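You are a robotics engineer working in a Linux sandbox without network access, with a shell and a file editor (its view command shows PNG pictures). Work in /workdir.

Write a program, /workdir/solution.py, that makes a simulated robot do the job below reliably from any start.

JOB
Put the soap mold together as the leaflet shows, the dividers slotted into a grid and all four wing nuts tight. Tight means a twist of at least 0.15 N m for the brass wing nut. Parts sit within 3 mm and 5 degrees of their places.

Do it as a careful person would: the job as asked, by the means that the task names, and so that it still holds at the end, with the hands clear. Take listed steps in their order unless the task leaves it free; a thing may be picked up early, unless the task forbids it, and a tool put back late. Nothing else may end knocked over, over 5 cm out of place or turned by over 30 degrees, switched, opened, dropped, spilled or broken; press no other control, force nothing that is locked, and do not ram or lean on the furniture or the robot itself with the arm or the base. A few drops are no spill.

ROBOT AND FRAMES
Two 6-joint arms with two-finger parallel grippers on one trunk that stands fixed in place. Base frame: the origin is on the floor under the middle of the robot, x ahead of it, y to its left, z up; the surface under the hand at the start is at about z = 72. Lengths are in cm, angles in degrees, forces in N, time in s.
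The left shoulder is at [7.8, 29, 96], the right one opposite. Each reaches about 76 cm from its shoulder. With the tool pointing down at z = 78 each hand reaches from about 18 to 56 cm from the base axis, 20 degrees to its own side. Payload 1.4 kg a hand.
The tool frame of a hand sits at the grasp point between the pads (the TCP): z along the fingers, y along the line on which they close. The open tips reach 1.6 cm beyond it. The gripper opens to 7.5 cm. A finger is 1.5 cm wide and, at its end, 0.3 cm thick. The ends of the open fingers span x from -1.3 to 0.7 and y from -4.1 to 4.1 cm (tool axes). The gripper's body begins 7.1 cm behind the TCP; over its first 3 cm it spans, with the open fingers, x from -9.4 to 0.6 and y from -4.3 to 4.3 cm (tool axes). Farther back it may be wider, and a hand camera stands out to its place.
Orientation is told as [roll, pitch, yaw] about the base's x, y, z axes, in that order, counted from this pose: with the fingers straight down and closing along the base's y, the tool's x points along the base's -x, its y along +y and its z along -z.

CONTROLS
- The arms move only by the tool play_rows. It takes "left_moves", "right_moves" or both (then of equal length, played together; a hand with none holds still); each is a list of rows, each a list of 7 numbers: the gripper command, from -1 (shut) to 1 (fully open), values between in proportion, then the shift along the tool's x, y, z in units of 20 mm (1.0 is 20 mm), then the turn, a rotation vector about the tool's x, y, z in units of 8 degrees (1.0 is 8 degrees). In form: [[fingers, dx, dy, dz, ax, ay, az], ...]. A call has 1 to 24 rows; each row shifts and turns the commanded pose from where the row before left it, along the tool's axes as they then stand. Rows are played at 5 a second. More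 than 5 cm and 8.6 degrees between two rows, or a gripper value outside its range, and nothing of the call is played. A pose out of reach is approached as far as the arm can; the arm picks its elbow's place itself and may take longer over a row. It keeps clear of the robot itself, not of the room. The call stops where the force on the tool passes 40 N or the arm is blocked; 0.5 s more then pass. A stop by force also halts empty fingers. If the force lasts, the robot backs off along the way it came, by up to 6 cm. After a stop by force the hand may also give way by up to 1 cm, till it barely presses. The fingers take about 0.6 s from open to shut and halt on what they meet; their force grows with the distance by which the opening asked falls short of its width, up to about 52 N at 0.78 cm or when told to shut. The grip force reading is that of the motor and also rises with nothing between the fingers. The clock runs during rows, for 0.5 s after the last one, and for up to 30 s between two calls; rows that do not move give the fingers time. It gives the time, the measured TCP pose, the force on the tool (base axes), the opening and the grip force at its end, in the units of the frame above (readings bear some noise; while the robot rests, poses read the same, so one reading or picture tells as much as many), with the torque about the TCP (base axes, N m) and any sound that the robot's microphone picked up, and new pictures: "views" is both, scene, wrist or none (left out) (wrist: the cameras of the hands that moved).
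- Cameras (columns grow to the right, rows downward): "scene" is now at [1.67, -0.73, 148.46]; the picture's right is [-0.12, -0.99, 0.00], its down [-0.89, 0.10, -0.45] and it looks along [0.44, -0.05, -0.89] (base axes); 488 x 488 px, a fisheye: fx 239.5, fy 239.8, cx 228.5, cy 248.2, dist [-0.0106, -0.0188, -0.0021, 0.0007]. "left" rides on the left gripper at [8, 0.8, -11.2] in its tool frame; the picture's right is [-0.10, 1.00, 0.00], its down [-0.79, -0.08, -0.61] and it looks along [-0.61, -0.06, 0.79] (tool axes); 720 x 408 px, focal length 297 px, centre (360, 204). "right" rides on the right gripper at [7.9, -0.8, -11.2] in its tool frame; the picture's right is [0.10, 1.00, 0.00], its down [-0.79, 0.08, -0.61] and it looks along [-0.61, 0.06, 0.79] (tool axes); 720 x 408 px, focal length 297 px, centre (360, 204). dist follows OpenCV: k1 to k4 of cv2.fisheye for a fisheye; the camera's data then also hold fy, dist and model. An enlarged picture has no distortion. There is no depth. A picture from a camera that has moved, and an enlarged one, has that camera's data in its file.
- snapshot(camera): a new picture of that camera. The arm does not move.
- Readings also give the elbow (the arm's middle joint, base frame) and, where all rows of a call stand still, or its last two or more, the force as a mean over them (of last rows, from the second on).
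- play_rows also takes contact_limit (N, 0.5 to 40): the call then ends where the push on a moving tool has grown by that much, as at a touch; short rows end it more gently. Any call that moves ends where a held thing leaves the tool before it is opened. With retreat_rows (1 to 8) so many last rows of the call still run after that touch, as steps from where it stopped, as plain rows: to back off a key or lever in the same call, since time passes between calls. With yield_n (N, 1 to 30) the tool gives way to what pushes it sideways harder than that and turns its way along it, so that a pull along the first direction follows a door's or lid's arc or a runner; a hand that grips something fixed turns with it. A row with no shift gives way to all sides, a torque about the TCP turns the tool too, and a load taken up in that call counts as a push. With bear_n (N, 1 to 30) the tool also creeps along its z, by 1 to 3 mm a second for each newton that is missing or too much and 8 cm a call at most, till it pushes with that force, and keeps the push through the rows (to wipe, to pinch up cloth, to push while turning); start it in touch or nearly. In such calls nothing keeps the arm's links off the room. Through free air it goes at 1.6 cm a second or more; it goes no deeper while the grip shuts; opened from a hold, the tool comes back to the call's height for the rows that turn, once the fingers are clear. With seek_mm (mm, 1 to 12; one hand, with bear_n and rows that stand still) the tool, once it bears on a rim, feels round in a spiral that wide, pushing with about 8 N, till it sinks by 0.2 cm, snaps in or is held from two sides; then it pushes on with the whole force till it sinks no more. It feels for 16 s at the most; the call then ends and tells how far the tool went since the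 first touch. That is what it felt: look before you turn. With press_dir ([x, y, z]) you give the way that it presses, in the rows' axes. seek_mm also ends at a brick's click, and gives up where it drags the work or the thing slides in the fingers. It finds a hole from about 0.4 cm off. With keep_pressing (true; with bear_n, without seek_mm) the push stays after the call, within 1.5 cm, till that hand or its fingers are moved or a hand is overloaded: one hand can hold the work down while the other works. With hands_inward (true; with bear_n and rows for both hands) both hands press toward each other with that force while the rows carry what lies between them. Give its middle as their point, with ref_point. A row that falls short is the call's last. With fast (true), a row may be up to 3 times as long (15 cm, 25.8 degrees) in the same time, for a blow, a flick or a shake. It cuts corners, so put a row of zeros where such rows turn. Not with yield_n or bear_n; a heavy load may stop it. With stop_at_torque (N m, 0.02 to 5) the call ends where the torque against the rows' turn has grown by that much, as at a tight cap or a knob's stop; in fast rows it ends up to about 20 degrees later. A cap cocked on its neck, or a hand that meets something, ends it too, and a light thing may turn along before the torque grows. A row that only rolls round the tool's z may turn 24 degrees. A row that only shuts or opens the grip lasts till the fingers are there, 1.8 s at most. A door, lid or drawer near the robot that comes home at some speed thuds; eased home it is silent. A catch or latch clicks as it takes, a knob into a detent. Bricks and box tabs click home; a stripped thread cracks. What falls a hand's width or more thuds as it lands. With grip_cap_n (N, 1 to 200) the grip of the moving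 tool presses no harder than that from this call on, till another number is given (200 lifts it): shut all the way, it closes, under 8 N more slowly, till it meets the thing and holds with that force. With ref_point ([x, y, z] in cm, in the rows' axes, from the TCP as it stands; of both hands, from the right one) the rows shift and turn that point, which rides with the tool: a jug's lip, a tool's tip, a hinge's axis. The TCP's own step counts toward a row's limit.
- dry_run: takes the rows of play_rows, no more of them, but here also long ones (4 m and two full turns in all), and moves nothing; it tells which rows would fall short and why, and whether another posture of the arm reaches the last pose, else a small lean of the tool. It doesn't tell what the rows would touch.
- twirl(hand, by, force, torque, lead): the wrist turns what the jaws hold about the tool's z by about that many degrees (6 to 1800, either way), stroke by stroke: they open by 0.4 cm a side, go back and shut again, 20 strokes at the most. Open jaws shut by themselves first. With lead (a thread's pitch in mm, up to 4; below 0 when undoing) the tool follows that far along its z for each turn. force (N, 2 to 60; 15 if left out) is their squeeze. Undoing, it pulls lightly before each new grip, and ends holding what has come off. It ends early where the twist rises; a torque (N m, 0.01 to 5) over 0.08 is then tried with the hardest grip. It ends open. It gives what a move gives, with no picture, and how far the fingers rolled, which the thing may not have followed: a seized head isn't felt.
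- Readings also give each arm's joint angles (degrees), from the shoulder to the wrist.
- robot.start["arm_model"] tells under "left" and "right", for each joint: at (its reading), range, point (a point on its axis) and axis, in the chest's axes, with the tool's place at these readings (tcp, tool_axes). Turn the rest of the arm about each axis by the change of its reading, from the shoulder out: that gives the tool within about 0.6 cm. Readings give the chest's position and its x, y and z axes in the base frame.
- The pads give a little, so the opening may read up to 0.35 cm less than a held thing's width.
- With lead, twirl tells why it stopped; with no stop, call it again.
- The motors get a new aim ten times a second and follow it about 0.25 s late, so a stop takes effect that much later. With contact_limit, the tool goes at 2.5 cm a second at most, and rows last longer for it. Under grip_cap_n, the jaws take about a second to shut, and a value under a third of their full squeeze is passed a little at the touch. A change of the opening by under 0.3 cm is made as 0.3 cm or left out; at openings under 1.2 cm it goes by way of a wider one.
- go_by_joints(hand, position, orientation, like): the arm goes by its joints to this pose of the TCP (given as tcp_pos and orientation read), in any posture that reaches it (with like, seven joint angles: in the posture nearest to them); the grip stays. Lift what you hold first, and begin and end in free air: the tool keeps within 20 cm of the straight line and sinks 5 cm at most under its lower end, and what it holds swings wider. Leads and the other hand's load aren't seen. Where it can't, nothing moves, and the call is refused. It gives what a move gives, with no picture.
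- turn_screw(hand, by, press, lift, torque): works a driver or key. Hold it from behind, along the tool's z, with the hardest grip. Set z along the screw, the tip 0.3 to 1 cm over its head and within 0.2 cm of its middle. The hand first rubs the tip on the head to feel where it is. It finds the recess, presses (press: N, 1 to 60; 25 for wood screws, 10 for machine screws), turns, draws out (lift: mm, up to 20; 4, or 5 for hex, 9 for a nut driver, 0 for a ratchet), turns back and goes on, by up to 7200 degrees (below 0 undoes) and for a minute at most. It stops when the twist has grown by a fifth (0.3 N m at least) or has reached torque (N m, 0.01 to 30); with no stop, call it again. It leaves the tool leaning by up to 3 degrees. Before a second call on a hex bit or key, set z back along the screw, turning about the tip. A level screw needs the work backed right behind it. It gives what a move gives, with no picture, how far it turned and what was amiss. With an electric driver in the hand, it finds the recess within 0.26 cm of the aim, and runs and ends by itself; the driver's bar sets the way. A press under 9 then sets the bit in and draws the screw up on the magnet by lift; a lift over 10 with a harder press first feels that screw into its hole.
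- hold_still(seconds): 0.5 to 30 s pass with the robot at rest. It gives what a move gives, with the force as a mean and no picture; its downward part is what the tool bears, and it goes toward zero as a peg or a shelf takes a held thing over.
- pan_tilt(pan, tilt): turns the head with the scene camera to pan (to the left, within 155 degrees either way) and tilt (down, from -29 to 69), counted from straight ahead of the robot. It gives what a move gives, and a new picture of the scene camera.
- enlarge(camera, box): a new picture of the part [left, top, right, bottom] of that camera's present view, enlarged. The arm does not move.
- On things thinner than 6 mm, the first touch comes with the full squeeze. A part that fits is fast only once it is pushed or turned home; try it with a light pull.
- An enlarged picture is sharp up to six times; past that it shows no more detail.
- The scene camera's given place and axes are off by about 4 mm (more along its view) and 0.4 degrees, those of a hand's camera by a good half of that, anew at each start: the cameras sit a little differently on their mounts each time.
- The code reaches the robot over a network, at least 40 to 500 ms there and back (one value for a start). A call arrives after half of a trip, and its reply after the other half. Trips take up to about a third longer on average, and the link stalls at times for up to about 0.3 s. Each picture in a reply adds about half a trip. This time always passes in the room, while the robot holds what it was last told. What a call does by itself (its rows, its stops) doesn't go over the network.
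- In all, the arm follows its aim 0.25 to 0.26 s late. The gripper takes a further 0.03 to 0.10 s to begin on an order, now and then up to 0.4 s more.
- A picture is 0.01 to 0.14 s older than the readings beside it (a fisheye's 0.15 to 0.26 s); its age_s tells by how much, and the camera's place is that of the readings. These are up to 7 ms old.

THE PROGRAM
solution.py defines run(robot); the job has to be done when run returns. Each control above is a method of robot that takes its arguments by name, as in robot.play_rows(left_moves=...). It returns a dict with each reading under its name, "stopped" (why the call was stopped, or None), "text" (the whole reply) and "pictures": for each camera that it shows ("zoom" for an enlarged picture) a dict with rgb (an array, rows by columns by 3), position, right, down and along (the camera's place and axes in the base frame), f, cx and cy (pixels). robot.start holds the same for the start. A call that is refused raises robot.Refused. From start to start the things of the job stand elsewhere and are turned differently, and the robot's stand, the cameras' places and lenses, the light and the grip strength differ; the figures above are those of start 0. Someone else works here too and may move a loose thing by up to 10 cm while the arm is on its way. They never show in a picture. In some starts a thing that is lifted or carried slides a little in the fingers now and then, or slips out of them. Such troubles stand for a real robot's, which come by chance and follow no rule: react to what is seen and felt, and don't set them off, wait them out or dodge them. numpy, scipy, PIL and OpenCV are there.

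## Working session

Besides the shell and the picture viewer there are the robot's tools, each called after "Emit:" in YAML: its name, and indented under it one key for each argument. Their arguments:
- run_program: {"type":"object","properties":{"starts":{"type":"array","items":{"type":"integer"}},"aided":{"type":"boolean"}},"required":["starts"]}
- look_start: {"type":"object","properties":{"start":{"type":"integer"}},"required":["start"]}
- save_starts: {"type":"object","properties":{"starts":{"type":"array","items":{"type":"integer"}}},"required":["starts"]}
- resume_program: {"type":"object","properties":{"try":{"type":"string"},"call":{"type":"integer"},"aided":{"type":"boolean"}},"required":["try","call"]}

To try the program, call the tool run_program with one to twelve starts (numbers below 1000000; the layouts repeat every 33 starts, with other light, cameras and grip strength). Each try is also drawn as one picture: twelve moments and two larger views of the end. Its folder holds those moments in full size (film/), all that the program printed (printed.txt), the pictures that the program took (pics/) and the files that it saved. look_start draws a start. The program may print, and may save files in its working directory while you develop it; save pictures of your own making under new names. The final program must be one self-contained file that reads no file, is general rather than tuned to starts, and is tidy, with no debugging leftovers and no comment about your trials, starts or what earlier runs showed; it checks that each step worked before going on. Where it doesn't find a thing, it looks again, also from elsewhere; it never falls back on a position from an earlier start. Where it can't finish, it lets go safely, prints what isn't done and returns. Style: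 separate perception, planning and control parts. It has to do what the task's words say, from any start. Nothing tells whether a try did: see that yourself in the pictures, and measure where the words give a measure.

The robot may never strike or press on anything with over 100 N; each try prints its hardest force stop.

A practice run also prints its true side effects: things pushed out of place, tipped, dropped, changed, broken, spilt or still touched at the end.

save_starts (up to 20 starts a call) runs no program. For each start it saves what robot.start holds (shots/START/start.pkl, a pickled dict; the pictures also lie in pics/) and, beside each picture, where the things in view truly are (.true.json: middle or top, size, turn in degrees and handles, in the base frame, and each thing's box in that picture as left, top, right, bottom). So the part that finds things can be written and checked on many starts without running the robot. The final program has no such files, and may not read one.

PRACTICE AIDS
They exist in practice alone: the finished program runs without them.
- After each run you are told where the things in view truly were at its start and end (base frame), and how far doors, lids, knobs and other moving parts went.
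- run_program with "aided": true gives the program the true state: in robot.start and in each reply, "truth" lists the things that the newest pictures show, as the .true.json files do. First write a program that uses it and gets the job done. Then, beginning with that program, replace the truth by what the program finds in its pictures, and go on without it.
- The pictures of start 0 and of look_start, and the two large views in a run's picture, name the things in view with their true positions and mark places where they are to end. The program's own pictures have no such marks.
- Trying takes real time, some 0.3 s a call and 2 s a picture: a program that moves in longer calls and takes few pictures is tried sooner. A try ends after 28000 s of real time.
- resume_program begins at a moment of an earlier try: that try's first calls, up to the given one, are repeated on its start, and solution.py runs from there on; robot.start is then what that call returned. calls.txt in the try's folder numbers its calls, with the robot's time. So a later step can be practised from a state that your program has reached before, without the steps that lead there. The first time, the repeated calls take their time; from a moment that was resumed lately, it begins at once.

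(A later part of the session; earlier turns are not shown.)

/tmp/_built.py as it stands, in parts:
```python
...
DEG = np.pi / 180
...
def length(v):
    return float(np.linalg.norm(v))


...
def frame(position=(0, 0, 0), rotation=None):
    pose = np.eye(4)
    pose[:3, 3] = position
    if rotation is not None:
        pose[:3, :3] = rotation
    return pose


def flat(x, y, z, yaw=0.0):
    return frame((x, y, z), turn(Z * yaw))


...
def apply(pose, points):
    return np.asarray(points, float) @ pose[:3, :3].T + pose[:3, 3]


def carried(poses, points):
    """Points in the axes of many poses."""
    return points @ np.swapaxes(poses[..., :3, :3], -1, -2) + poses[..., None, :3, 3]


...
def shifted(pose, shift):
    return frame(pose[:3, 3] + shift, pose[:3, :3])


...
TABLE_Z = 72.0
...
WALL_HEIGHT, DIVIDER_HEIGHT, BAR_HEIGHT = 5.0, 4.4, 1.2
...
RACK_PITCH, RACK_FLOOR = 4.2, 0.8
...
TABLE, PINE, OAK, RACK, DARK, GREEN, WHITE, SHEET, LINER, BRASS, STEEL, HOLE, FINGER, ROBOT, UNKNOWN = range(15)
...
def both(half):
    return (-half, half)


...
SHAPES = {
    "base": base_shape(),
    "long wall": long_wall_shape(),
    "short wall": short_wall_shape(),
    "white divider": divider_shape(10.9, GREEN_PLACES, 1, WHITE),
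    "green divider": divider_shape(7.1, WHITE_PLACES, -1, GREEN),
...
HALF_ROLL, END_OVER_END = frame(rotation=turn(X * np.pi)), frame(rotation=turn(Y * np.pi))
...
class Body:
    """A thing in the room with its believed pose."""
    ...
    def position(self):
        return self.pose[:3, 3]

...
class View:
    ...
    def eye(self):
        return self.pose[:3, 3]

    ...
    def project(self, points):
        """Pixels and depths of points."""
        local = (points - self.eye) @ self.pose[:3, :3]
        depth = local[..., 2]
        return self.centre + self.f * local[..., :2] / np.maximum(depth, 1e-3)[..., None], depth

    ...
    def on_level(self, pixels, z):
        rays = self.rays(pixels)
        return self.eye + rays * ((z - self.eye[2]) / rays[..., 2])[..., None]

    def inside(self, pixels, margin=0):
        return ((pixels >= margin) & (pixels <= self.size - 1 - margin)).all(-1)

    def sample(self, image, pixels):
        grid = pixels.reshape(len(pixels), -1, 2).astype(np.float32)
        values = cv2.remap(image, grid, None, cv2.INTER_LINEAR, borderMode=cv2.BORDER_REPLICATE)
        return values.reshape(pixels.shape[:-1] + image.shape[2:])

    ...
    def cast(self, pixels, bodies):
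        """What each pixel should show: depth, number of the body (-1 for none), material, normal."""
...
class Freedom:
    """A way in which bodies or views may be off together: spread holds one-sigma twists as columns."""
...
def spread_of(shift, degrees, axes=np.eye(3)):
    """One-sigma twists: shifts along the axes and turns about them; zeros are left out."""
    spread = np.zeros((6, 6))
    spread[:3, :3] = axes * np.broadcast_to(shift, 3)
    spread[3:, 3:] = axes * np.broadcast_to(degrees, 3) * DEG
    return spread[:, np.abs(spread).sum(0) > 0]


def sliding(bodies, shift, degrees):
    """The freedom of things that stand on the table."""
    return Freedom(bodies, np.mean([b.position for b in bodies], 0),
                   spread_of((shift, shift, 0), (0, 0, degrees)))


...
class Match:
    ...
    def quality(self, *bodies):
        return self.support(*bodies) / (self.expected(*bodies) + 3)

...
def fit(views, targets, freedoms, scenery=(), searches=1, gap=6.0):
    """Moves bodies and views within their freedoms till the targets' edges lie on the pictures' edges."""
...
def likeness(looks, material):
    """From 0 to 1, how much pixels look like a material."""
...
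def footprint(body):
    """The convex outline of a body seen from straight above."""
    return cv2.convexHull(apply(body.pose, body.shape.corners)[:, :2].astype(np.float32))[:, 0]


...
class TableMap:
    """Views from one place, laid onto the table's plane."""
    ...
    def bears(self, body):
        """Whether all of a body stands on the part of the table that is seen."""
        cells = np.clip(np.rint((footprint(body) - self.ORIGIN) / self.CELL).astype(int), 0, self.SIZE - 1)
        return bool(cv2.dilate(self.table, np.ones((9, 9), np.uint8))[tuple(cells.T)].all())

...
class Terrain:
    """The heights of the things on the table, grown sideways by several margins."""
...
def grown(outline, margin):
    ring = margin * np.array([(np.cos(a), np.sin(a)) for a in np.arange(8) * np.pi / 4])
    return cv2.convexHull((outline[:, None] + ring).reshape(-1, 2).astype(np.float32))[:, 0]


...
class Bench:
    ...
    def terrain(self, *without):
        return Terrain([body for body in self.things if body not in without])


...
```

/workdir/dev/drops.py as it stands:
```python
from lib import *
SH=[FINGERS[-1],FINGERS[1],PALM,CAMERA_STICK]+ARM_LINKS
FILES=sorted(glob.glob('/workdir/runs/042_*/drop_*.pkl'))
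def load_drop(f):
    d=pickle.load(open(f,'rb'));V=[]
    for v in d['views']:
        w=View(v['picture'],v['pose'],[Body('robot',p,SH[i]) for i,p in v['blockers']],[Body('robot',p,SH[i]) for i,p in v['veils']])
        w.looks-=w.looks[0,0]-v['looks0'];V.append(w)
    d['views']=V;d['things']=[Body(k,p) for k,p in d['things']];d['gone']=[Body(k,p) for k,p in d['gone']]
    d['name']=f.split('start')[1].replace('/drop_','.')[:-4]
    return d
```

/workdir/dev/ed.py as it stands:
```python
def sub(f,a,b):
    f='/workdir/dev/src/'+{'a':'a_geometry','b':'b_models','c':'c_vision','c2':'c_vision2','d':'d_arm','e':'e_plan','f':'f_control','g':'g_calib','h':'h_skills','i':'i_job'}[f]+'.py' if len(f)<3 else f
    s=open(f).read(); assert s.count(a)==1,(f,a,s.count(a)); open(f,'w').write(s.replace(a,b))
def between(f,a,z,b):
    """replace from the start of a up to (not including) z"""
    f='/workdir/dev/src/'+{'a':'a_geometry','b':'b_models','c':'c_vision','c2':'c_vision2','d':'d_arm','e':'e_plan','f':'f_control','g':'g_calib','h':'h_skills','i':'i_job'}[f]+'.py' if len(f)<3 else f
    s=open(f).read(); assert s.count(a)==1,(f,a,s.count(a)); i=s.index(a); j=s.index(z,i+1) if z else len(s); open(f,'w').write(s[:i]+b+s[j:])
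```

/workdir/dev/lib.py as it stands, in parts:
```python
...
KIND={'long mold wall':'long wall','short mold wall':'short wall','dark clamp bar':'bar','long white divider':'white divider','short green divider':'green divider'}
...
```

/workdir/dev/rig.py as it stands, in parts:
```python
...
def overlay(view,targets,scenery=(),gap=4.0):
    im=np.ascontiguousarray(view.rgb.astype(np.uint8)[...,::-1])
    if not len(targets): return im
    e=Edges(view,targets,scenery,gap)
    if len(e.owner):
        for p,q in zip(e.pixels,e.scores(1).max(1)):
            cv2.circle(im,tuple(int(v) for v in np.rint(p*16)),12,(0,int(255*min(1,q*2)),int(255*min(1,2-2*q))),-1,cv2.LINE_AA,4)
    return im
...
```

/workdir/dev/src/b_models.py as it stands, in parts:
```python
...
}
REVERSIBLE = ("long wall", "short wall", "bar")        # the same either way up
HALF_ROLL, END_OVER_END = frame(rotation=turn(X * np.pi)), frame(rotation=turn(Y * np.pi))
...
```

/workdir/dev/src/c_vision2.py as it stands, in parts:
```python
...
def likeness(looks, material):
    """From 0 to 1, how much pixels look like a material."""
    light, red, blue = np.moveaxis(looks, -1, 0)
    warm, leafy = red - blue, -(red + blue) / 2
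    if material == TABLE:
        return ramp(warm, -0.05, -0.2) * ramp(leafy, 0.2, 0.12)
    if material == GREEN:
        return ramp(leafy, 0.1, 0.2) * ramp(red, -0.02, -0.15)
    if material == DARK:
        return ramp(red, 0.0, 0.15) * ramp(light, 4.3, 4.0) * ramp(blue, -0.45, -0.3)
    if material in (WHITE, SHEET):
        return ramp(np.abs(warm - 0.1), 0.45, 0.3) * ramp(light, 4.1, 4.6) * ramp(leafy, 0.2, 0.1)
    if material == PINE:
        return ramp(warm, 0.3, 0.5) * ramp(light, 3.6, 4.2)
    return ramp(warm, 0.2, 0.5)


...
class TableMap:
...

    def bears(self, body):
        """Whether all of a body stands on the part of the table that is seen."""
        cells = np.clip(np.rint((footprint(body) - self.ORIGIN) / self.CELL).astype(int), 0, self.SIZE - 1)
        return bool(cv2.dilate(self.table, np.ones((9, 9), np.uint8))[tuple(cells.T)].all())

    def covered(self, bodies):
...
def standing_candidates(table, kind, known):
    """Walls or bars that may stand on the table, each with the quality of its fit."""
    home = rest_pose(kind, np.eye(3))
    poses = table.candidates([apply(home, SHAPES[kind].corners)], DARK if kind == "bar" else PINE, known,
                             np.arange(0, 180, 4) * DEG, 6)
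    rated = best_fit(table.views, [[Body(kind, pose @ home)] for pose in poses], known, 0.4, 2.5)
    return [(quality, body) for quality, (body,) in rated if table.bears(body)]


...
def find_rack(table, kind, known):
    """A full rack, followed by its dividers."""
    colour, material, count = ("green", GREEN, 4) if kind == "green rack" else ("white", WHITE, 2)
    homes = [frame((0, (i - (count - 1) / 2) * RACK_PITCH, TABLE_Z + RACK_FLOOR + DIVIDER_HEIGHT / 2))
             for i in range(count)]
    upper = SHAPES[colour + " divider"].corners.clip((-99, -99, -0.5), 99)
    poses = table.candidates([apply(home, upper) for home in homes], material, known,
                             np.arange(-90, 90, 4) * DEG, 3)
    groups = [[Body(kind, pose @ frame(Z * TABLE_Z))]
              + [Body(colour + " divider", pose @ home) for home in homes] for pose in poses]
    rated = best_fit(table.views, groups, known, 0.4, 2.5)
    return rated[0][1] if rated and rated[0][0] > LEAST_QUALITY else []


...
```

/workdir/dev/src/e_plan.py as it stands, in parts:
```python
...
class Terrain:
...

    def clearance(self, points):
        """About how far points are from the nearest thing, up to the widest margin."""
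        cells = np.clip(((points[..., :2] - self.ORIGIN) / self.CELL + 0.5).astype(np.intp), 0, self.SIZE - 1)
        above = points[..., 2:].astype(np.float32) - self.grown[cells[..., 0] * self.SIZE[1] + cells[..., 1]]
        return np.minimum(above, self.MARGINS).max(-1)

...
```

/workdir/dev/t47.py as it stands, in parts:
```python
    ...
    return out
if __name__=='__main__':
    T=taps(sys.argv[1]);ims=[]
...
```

View /tmp/m.png

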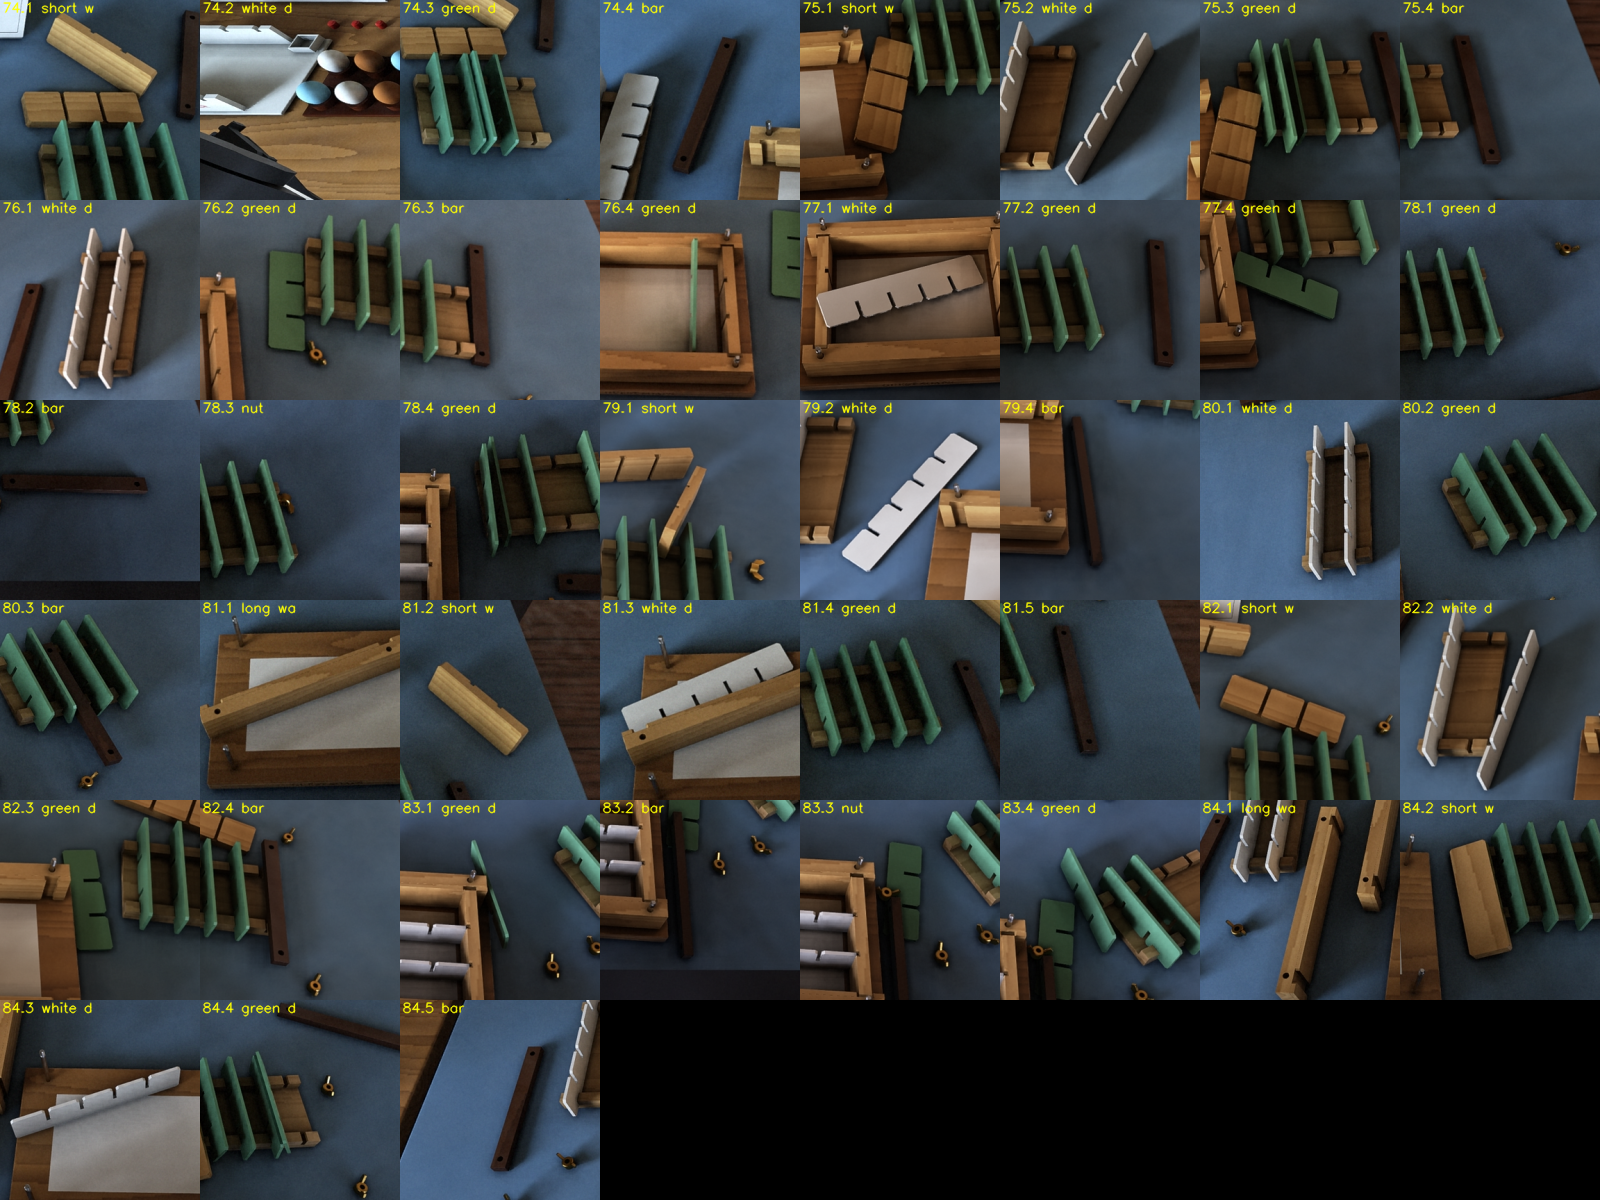

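```bash
cd /workdir/dev; cat > src/c_vision3.py <<'EOF'
# ======================================================================================
# Perception: finding a part that has fallen, however it has come to rest
# ======================================================================================

class Evidence:
    """From 1 to -1: whether a view shows a material that the known things do not explain, or shows just those."""

    STEP = 2

    def __init__(self, view, material, known, table):
        self.view, size = view, view.size // self.STEP
        self.pixels = self.STEP * np.moveaxis(np.indices(size), 0, -1).astype(float)
        depth, _, expected, _ = view.cast(self.pixels.reshape(-1, 2), known + view.blockers + view.veils)
        self.depth, expected = depth.reshape(size), expected.reshape(size)
        looks = view.sample(view.looks, self.pixels)
        alike = np.zeros((2, *size), np.float32)
        for other in set(np.unique(expected)) - {ROBOT, UNKNOWN}:
            there = (expected == other).astype(np.uint8)
            alike = np.maximum(alike, likeness(looks, other) * [there, cv2.dilate(there, np.ones((5, 5), np.uint8))])
        mine = likeness(looks, material)
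        field = np.maximum(mine - alike[1], 0) - np.maximum(alike[0] - mine, 0)
        unsure = np.isin(expected, (ROBOT, UNKNOWN)) | (expected == TABLE) & ~table.has(view.on_level(self.pixels, TABLE_Z))
        self.field = cv2.GaussianBlur(np.where(unsure, 0, field).astype(np.float32), (0, 0), 1.0)

    def spots(self, count, random):
        """Points a little over the table, drawn from where the material shows."""
        weights = np.maximum(cv2.erode(self.field, np.ones((2, 2), np.uint8)).ravel().astype(float), 0) ** 2 + 1e-9
        pixels = self.pixels.reshape(-1, 2)[random.choice(len(weights), count, p=weights / weights.sum())]
        return self.view.on_level(pixels, TABLE_Z + random.uniform(0.3, 5, count))

    def worth(self, points, areas):
        """The evidence summed over patches of surface, each given by its middle and by its area along its normal."""
        pixels, depth = self.view.project(points)
        cells = np.clip((pixels / self.STEP + 0.5).astype(np.intp), 0, np.array(self.field.shape) - 1)
        cells = cells[..., 0], cells[..., 1]
        shown = np.maximum((areas * (self.view.eye - points)).sum(-1), 0) / np.maximum(depth, 1)
        return (self.field[cells] * shown * (self.view.inside(pixels) & (depth < self.depth[cells] + 0.4))).sum(-1)


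def surface_patches(shape):
    """Middles of patches on the four long faces of a shape's bounds, and their areas along their normals."""
    size, rows = shape.high - shape.low, []
    for out, across in ((1, 2), (2, 1)):
        count = int(size[across] * size[0] / 2.5) + 10
        for side, i in itertools.product(both(1), range(count)):
            point = np.zeros(3)
            point[[0, across, out]] = (i + 0.5) / count - 0.5, (i * 0.618034) % 1 - 0.5, side / 2
            rows.append(np.r_[point * size, np.eye(3)[out] * side * size[0] * size[across] / count])
    return np.hsplit(np.array(rows), 2)


def is_level(pose):
    """Whether a part stands or lies square on something flat."""
    return np.abs(pose[..., 2, 1:3]).max(-1) > 0.99999


def dropped_poses(kind, terrain, guesses):
    """The poses in which a part comes to rest when lowered at guesses of x, y, yaw, pitch and roll."""
    poses = np.tile(np.eye(4), (len(guesses), 1, 1))
    poses[:, :3, :3] = Rotation.from_euler("ZYX", guesses[:, 2:]).as_matrix()
    poses[:, :2, 3] = guesses[:, :2]
    half = SHAPES[kind].high
    hull = np.array(list(itertools.product(np.linspace(-1, 1, int(2 * half[0] / 0.9)), both(1), np.linspace(-1, 1, 4))))
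    points = carried(poses, hull * half)
    inner = carried(poses, hull * np.maximum(half - 0.25, 0))
    poses[:, 2, 3] = (terrain.heights(inner) - points[..., 2]).max(1)
    return poses


def likely_poses(evidence, kind, terrain, near, count):
    """Poses of a part that cover most of the evidence, best first, by many random climbs; near is where it was lost."""
    random = np.random.default_rng(2)
    middles, areas = surface_patches(SHAPES[kind])

    def rate(guesses):
        poses = dropped_poses(kind, terrain, guesses)
        points, normals = carried(poses, middles), areas @ poses[:, :3, :3].transpose(0, 2, 1)
        away = np.linalg.norm(guesses[:, :2] - near[:2], axis=1)
        return sum(e.worth(points, normals) for e in evidence) * (0.96 + 0.04 * is_level(poses)) / (1 + (away / 40) ** 2)

    def varied(guesses, scale):
        steps = random.standard_normal(guesses.shape) * scale * (0.8, 0.8, 6 * DEG, 6 * DEG, 20 * DEG)
        steps[:, 3:] *= random.random((len(guesses), 2)) < 0.35
        guesses = guesses + steps
        guesses[:, :2] += (random.standard_normal(len(guesses)) * 1.5 * scale * [np.cos(guesses[:, 2]), np.sin(guesses[:, 2])]).T
        square = random.random(len(guesses)) < 0.2
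        guesses[square, 3:] = np.rint(guesses[square, 3:] / (np.pi / 2)) * np.pi / 2
        return guesses

    spots = np.vstack([e.spots(6000 // len(evidence), random) for e in evidence])
    turns = random.random((len(spots), 3)) * (np.pi, 0, 0) + random.integers(2, size=(len(spots), 1)) * Z * np.pi / 2
    guesses = varied(np.column_stack([spots[:, :2], turns]), 1.5)
    worths = rate(guesses)
    for scale, climbers in zip(np.geomspace(1.5, 0.15, 14), np.geomspace(300, 20, 14).astype(int)):
        best = np.argsort(-worths)[:climbers]
        tries = varied(np.repeat(guesses[best], 12, axis=0), scale)
        tries[::12] = guesses[best]
        rated = rate(tries).reshape(climbers, 12)
        guesses, worths = tries.reshape(climbers, 12, 5)[np.arange(climbers), rated.argmax(1)], rated.max(1)
    found = []
    for worth, pose in sorted(zip(worths, dropped_poses(kind, terrain, guesses)), key=lambda pair: -pair[0]):
        if worth > 0.5 * worths.max() and all(apart(kind, pose, other) > 0.6 for other in found):
            found.append(pose)
    return found[:count]


def apart(kind, pose, other):
    """How far the bounds of a part at one pose are from those at another, at most."""
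    corners = SHAPES[kind].corners
    return np.linalg.norm(apply(pose, corners)[:, None] - apply(other, corners), axis=2).min(1).max()


def tumbling(body, scale=1.0):
    """The freedom of a part that leans on something."""
    return Freedom([body], body.position, scale * spread_of(0.3, (5, 1.5, 1.5), body.pose[:3, :3]))


def identify_fallen(views, kind, poses, known):
    """The part that fits best at or near one of some poses, either way round, and the fit's quality."""
    rated = []
    for pose, flip in itertools.product(poses, (np.eye(4), HALF_ROLL)[:1 + (kind != "bar")]):
        for free in (False, True)[not is_level(pose):]:
            body = Body(kind, pose @ flip)
            if kind in REVERSIBLE and body.pose[2, 2] < 0:
                body.pose = body.pose @ END_OVER_END
            match = fit(views, [body], [tumbling(body) if free else sliding([body], 0.3, 1.5)], known, 2, gap=4.0)
            rated.append((match.quality() - 0.04 * free, body))
    return max(rated, key=lambda pair: pair[0], default=(0, None))


def rack_slots(kind, known):
    """The poses in the racks that a divider may have fallen back into."""
    racks = [body for body in known if body.kind == kind.replace("divider", "rack")]
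    return [rack.pose @ home for rack in racks for home in RACK_HOMES[rack.kind]
            if all(length(body.position - apply(rack.pose, home[:3, 3])) > 1 for body in known)]


EOF
cat > p.py <<'EOF'
from ed import *
sub('c2','''    if material in (WHITE, SHEET):''','''    if material in (WHITE, SHEET, LINER, STEEL):''')
sub('c2','''    def bears(self, body):
        """Whether all of a body stands on the part of the table that is seen."""
        cells = np.clip(np.rint((footprint(body) - self.ORIGIN) / self.CELL).astype(int), 0, self.SIZE - 1)
        return bool(cv2.dilate(self.table, np.ones((9, 9), np.uint8))[tuple(cells.T)].all())
''','''    def has(self, points, margin=-0.5):
        """Which points lie over the part of the table that is seen, grown by a margin."""
        cells = np.clip(np.rint((points[..., :2] - self.ORIGIN) / self.CELL), 0, self.SIZE - 1).astype(int)
        resize = cv2.dilate if margin > 0 else cv2.erode
        return resize(self.table, np.ones((2 * int(abs(margin) / self.CELL) + 1,) * 2, np.uint8))[cells[..., 0], cells[..., 1]] > 0
''')
sub('c2','''if table.bears(body)]''','''if table.has(footprint(body), 0.9).all()]''')
sub('c2','''    colour, material, count = ("green", GREEN, 4) if kind == "green rack" else ("white", WHITE, 2)
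    homes = [frame((0, (i - (count - 1) / 2) * RACK_PITCH, TABLE_Z + RACK_FLOOR + DIVIDER_HEIGHT / 2))
             for i in range(count)]
''','''    colour, material = ("green", GREEN) if kind == "green rack" else ("white", WHITE)
    homes = [shifted(home, Z * TABLE_Z) for home in RACK_HOMES[kind]]
''')
sub('b','''REVERSIBLE = (''','''RACK_HOMES = {kind: [frame((0, (i - (count - 1) / 2) * RACK_PITCH, RACK_FLOOR + DIVIDER_HEIGHT / 2)) for i in range(count)]
              for kind, count in (("white rack", 2), ("green rack", 4))}
REVERSIBLE = (''')
sub('e','''    def clearance(self, points):
        """About how far points are from the nearest thing, up to the widest margin."""
        cells = np.clip(((points[..., :2] - self.ORIGIN) / self.CELL + 0.5).astype(np.intp), 0, self.SIZE - 1)
        above = points[..., 2:].astype(np.float32) - self.grown[cells[..., 0] * self.SIZE[1] + cells[..., 1]]
''','''    def _cells(self, points):
        cells = np.clip(((points[..., :2] - self.ORIGIN) / self.CELL + 0.5).astype(np.intp), 0, self.SIZE - 1)
        return cells[..., 0] * self.SIZE[1] + cells[..., 1]

    def heights(self, points):
        return np.maximum(self.grown[self._cells(points), 0], TABLE_Z)

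    def clearance(self, points):
        """About how far points are from the nearest thing, up to the widest margin."""
        above = points[..., 2:].astype(np.float32) - self.grown[self._cells(points)]
''')
EOF
python3 p.py; cat > t53.py <<'EOF'
from drops import *
from multiprocessing import Pool
cv2.setNumThreads(1)
def one(f):
    d=load_drop(f);kind=d['kind']
    if kind=='nut': return None
    V=d['views'];known=d['things']+[b for b in d['gone'] if b.position[1]<70]
    t0=time.time();table=TableMap(V[:3]);terrain=Terrain(known);mat=SHAPES[kind].solids[0].material
    E=[Evidence(v,mat,known,table) for v in V[:3]]
    p0=(likely_poses(E,kind,terrain,d['last'][:3,3],1) or [np.eye(4)])[0];t1=time.time()
    E=[Evidence(v,mat,known,table) for v in V[3:]]
    P=likely_poses(E,kind,terrain,d['last'][:3,3],5);t2=time.time()
    q,b=identify_fallen(V[3:],kind,P+rack_slots(kind,known),known);t3=time.time()
    T=[t for t in d['all'] if KIND.get(t['name'])==kind]
    t=max(T,key=lambda t:min([length(np.array(t['centre'])-o.position) for o in known if o.kind==kind],default=0))
    c=np.array(t['centre']);err=length(b.position-c);tilt=np.arccos(b.pose[2,2].clip(-1,1))/DEG
    ims=[]
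    for v,e in zip(V[3:],E):
        im=overlay(v,[b],known,1,3.0);px=np.clip(v.project(c)[0],130,v.size-131).astype(int)
        ev=cv2.resize(np.clip(128+127*e.field.T,0,255).astype(np.uint8),tuple(v.size))
        ims+=[x[px[1]-130:px[1]+130,px[0]-130:px[0]+130] for x in (im,np.dstack([ev]*3))]
    cv2.imwrite('/tmp/d_%s.png'%d['name'],np.hstack(ims))
    bad=err>0.4 or min(abs(tilt-t['tilt']),abs(180-tilt-t['tilt']) if kind in REVERSIBLE else 99)>6
    return '%s %s %-7s rough %.1f reg %.1f q %.2f err %.2f tilt %d/%d lvl %d  %.0f+%.0f+%.0fs'%('BAD' if bad else '   ',d['name'],kind[:7],length(p0[:3,3]-c),min(length(p[:3,3]-c) for p in P or [np.eye(4)]),q,err,tilt,t['tilt'],is_level(b.pose),t1-t0,t2-t1,t3-t2)
if __name__=='__main__':
    F=[f for f in FILES if len(sys.argv)<2 or f.split('start')[1].replace('/drop_','.')[:-4] in sys.argv[1:]]
    for r in Pool(os.cpu_count()).map(one,F,1):
        if r: print(r)
EOF
nproc; OMP_NUM_THREADS=1 timeout 560 python3 t53.py
```

```text
2multiprocessing.pool.RemoteTraceback: 
"""
Traceback (most recent call last):
  File "/workdir/dev/t53.py", line 13, in one
    q,b=identify_fallen(V[3:],kind,P+rack_slots(kind,known),known);t3=time.time()
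                                     ~~~~~~~~~~^^^^^^^^^^^^
  File "/tmp/_built.py", line 1162, in rack_slots
    return [rack.pose @ home for rack in racks for home in RACK_HOMES[rack.kind]
                                                           ~~~~~~~~~~^^^^^^^^^^^
KeyError: 'short wall'
"""

The above exception was the direct cause of the following exception:

Traceback (most recent call last):
  File "/workdir/dev/t53.py", line 27, in <module>
    for r in Pool(os.cpu_count()).map(one,F,1):
             ~~~~~~~~~~~~~~~~~~~~~~~~^^^^^^^^^
KeyError: 'short wall'
```

```bash
cd /workdir/dev; sed -i 's/    racks = \[body for body in known if body.kind == kind.replace("divider", "rack")\]/    racks = [body for body in known if body.kind in RACK_HOMES and body.kind == kind.replace("divider", "rack")]/' src/c_vision3.py; sed -i 's/^def sub(f,a,b):/KEYS={"a":"a_geometry","b":"b_models","c":"c_vision","c2":"c_vision2","c3":"c_vision3","d":"d_arm","e":"e_plan","f":"f_control","g":"g_calib","h":"h_skills","i":"i_job"}\ndef sub(f,a,b):/; s/{.a.:.a_geometry.,.b.:.b_models.,.c.:.c_vision.,.c2.:.c_vision2.,.d.:.d_arm.,[^}]*}\[f\]/KEYS[f]/' ed.py; OMP_NUM_THREADS=1 timeout 570 python3 t53.py
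```

```text
    74.1 short w rough 0.3 reg 0.1 q 0.69 err 0.14 tilt 90/90 lvl 1  1+1+1s
BAD 74.2 white d rough 0.1 reg 88.8 q 0.00 err 1.04 tilt 0/90 lvl 1  1+1+0s
    74.3 green d rough 1.7 reg 0.6 q 0.48 err 0.14 tilt 0/0 lvl 0  1+1+1s
    74.4 bar     rough 0.3 reg 0.1 q 0.65 err 0.09 tilt 0/180 lvl 1  1+1+0s
BAD 75.1 short w rough 0.3 reg 0.3 q 0.62 err 0.42 tilt 87/94 lvl 0  1+1+2s
BAD 75.2 white d rough 0.8 reg 0.4 q 0.67 err 0.52 tilt 0/0 lvl 1  1+1+1s
    75.3 green d rough 1.0 reg 0.5 q 0.58 err 0.39 tilt 0/0 lvl 0  1+1+2s
BAD 75.4 bar     rough 0.6 reg 0.5 q 0.73 err 0.41 tilt 0/0 lvl 1  1+1+0s
BAD 76.1 white d rough 1.7 reg 1.4 q 0.68 err 0.61 tilt 0/0 lvl 1  1+1+1s
BAD 76.2 green d rough 0.5 reg 0.6 q 0.54 err 0.43 tilt 90/90 lvl 1  1+1+1s
    76.3 bar     rough 0.9 reg 0.5 q 0.73 err 0.39 tilt 0/0 lvl 1  1+1+0s
BAD 76.4 green d rough 2.6 reg 0.1 q 0.45 err 0.42 tilt 22/22 lvl 0  1+1+2s
BAD 77.1 white d rough 85.4 reg 0.8 q 0.56 err 0.72 tilt 94/95 lvl 0  1+1+2s
BAD 77.2 green d rough 1.3 reg 1.3 q 0.60 err 0.67 tilt 0/0 lvl 1  1+1+1s
BAD 77.4 green d rough 1.1 reg 0.7 q 0.64 err 0.69 tilt 86/86 lvl 0  1+1+1s
BAD 78.1 green d rough 1.7 reg 1.4 q 0.61 err 0.45 tilt 0/0 lvl 1  1+1+1s
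BAD 78.2 bar     rough 0.7 reg 0.4 q 0.78 err 0.41 tilt 0/0 lvl 1  1+1+0s
BAD 78.4 green d rough 1.2 reg 0.7 q 0.60 err 0.50 tilt 0/0 lvl 1  1+1+1s
    79.1 short w rough 6.0 reg 0.2 q 0.52 err 0.06 tilt 10/10 lvl 0  1+1+1s
    79.2 white d rough 0.4 reg 0.2 q 0.73 err 0.25 tilt 90/90 lvl 1  1+1+1s
    79.4 bar     rough 0.3 reg 0.4 q 0.74 err 0.32 tilt 92/90 lvl 0  1+1+0s
BAD 80.1 white d rough 1.2 reg 1.3 q 0.67 err 0.43 tilt 0/0 lvl 1  1+1+1s
BAD 80.2 green d rough 1.5 reg 1.2 q 0.51 err 0.74 tilt 5/6 lvl 0  1+1+1s
BAD 80.3 bar     rough 0.6 reg 0.5 q 0.57 err 0.78 tilt 0/180 lvl 1  1+1+0s
BAD 81.1 long wa rough 1.0 reg 1.0 q 0.74 err 0.93 tilt 0/0 lvl 1  2+2+1s
BAD 81.2 short w rough 3.1 reg 0.7 q 0.69 err 0.81 tilt 0/0 lvl 1  1+1+0s
BAD 81.3 white d rough 1.1 reg 1.0 q 0.62 err 0.87 tilt 90/90 lvl 1  1+1+1s
BAD 81.4 green d rough 1.2 reg 1.4 q 0.56 err 0.87 tilt 0/0 lvl 1  1+1+1s
BAD 81.5 bar     rough 0.6 reg 0.9 q 0.76 err 0.85 tilt 0/0 lvl 1  1+1+0s
BAD 82.1 short w rough 0.7 reg 0.6 q 0.71 err 0.83 tilt 89/90 lvl 1  1+1+0s
BAD 82.2 white d rough 0.9 reg 0.4 q 0.61 err 0.65 tilt 0/0 lvl 1  1+1+1s
BAD 82.3 green d rough 0.8 reg 0.9 q 0.53 err 0.76 tilt 89/90 lvl 1  1+1+1s
BAD 82.4 bar     rough 1.2 reg 0.9 q 0.68 err 0.72 tilt 0/0 lvl 1  1+1+0s
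BAD 83.1 green d rough 3.0 reg 0.5 q 0.51 err 0.46 tilt 8/9 lvl 0  1+1+1s
BAD 83.2 bar     rough 1.1 reg 0.7 q 0.23 err 0.63 tilt 4/90 lvl 0  1+1+1s
BAD 83.4 green d rough 3.1 reg 6.5 q 0.47 err 7.52 tilt 89/0 lvl 1  1+1+2s
BAD 84.1 long wa rough 1.3 reg 1.2 q 0.76 err 1.35 tilt 0/0 lvl 1  2+2+1s
BAD 84.2 short w rough 1.5 reg 1.5 q 0.64 err 1.19 tilt 60/120 lvl 0  1+1+1s
BAD 84.3 white d rough 1.7 reg 1.1 q 0.53 err 1.25 tilt 0/0 lvl 1  1+1+1s
BAD 84.4 green d rough 93.2 reg 1.3 q 0.60 err 1.26 tilt 28/28 lvl 0  1+1+1s
BAD 84.5 bar     rough 1.5 reg 1.4 q 0.75 err 1.42 tilt 0/0 lvl 1  1+1+0s
```

```bash
cd /workdir/dev; cat > t54.py <<'EOF'
from drops import *
from multiprocessing import Pool
cv2.setNumThreads(1)
def one(f):
    d=load_drop(f);kind=d['kind']
    if kind=='nut': return None
    V=d['views'];known=d['things']+[b for b in d['gone'] if b.position[1]<70];out=[]
    table=TableMap(V[:3]);mat=SHAPES[kind].solids[0].material
    for i in range(2):
        terrain=Terrain(known)
        E=[Evidence(v,mat,known,table) for v in V[3:]]
        P=likely_poses(E,kind,terrain,d['last'][:3,3],5)
        q,b=identify_fallen(V[3:],kind,P+rack_slots(kind,known),known)
        if b is None: out.append('-');break
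        m,a=surface_patches(b.shape);w=sum(e.worth(apply(b.pose,m),a@b.pose[:3,:3].T) for e in E)
        out.append('%.2f/%d'%(q,w))
        if i==0 and kind!='bar':
            o=Body(kind,b.pose@HALF_ROLL);out.append('f%.2f'%fit(V[3:],[o],[tumbling(o,.3)],known,0,gap=4.0).quality())
        known=known+[b]
    return d['name']+kind[0]+' '+' '.join(out)
if __name__=='__main__':
    print(' | '.join(r for r in Pool(2).map(one,FILES,1) if r))
EOF
OMP_NUM_THREADS=1 timeout 570 python3 t54.py; python3 -c "
import cv2,numpy as np
cv2.imwrite('/tmp/m.png',np.vstack([cv2.imread('/tmp/d_%s.png'%n) for n in ('77.1','83.2','84.4')]))"
```

```text
74.1s 0.69/183 f0.63 - | 74.2w 0.00/0 f0.00 - | 74.3g 0.48/12 f0.38 0.01/-61 | 74.4b 0.65/93 0.27/0 | 75.1s 0.62/95 f0.60 0.22/16 | 75.2w 0.67/73 f0.65 0.26/20 | 75.3g 0.58/17 f0.50 0.01/-60 | 75.4b 0.73/109 0.20/8 | 76.1w 0.68/60 f0.60 0.24/0 | 76.2g 0.54/139 f0.46 0.01/-40 | 76.3b 0.73/90 0.33/0 | 76.4g 0.45/44 f0.38 0.08/-41 | 77.1w 0.56/28 f0.41 0.23/0 | 77.2g 0.60/45 f0.48 - | 77.4g 0.64/165 f0.52 0.01/-35 | 78.1g 0.61/54 f0.48 - | 78.2b 0.78/110 0.49/13 | 78.4g 0.60/33 f0.51 0.01/-48 | 79.1s 0.52/66 f0.43 0.29/0 | 79.2w 0.73/235 f0.50 0.14/8 | 79.4b 0.74/69 0.10/11 | 80.1w 0.67/77 f0.58 0.13/6 | 80.2g 0.51/63 f0.43 - | 80.3b 0.57/46 0.27/1 | 81.1l 0.74/145 f0.64 -0.01/0 | 81.2s 0.69/142 f0.56 0.01/-1 | 81.3w 0.62/124 f0.47 0.30/0 | 81.4g 0.56/51 f0.45 - | 81.5b 0.76/105 0.23/8 | 82.1s 0.71/182 f0.74 0.29/1 | 82.2w 0.61/86 f0.59 0.05/4 | 82.3g 0.53/156 f0.45 0.01/-64 | 82.4b 0.68/47 0.20/-4 | 83.1g 0.51/47 f0.46 0.07/-33 | 83.2b 0.23/82 0.43/4 | 83.4g 0.47/122 f0.41 0.65/55 | 84.1l 0.76/217 f0.67 0.52/1 | 84.2s 0.64/149 f0.54 0.12/2 | 84.3w 0.53/27 f0.50 0.11/0 | 84.4g 0.60/21 f0.51 0.01/-57 | 84.5b 0.75/101 0.05/0
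```

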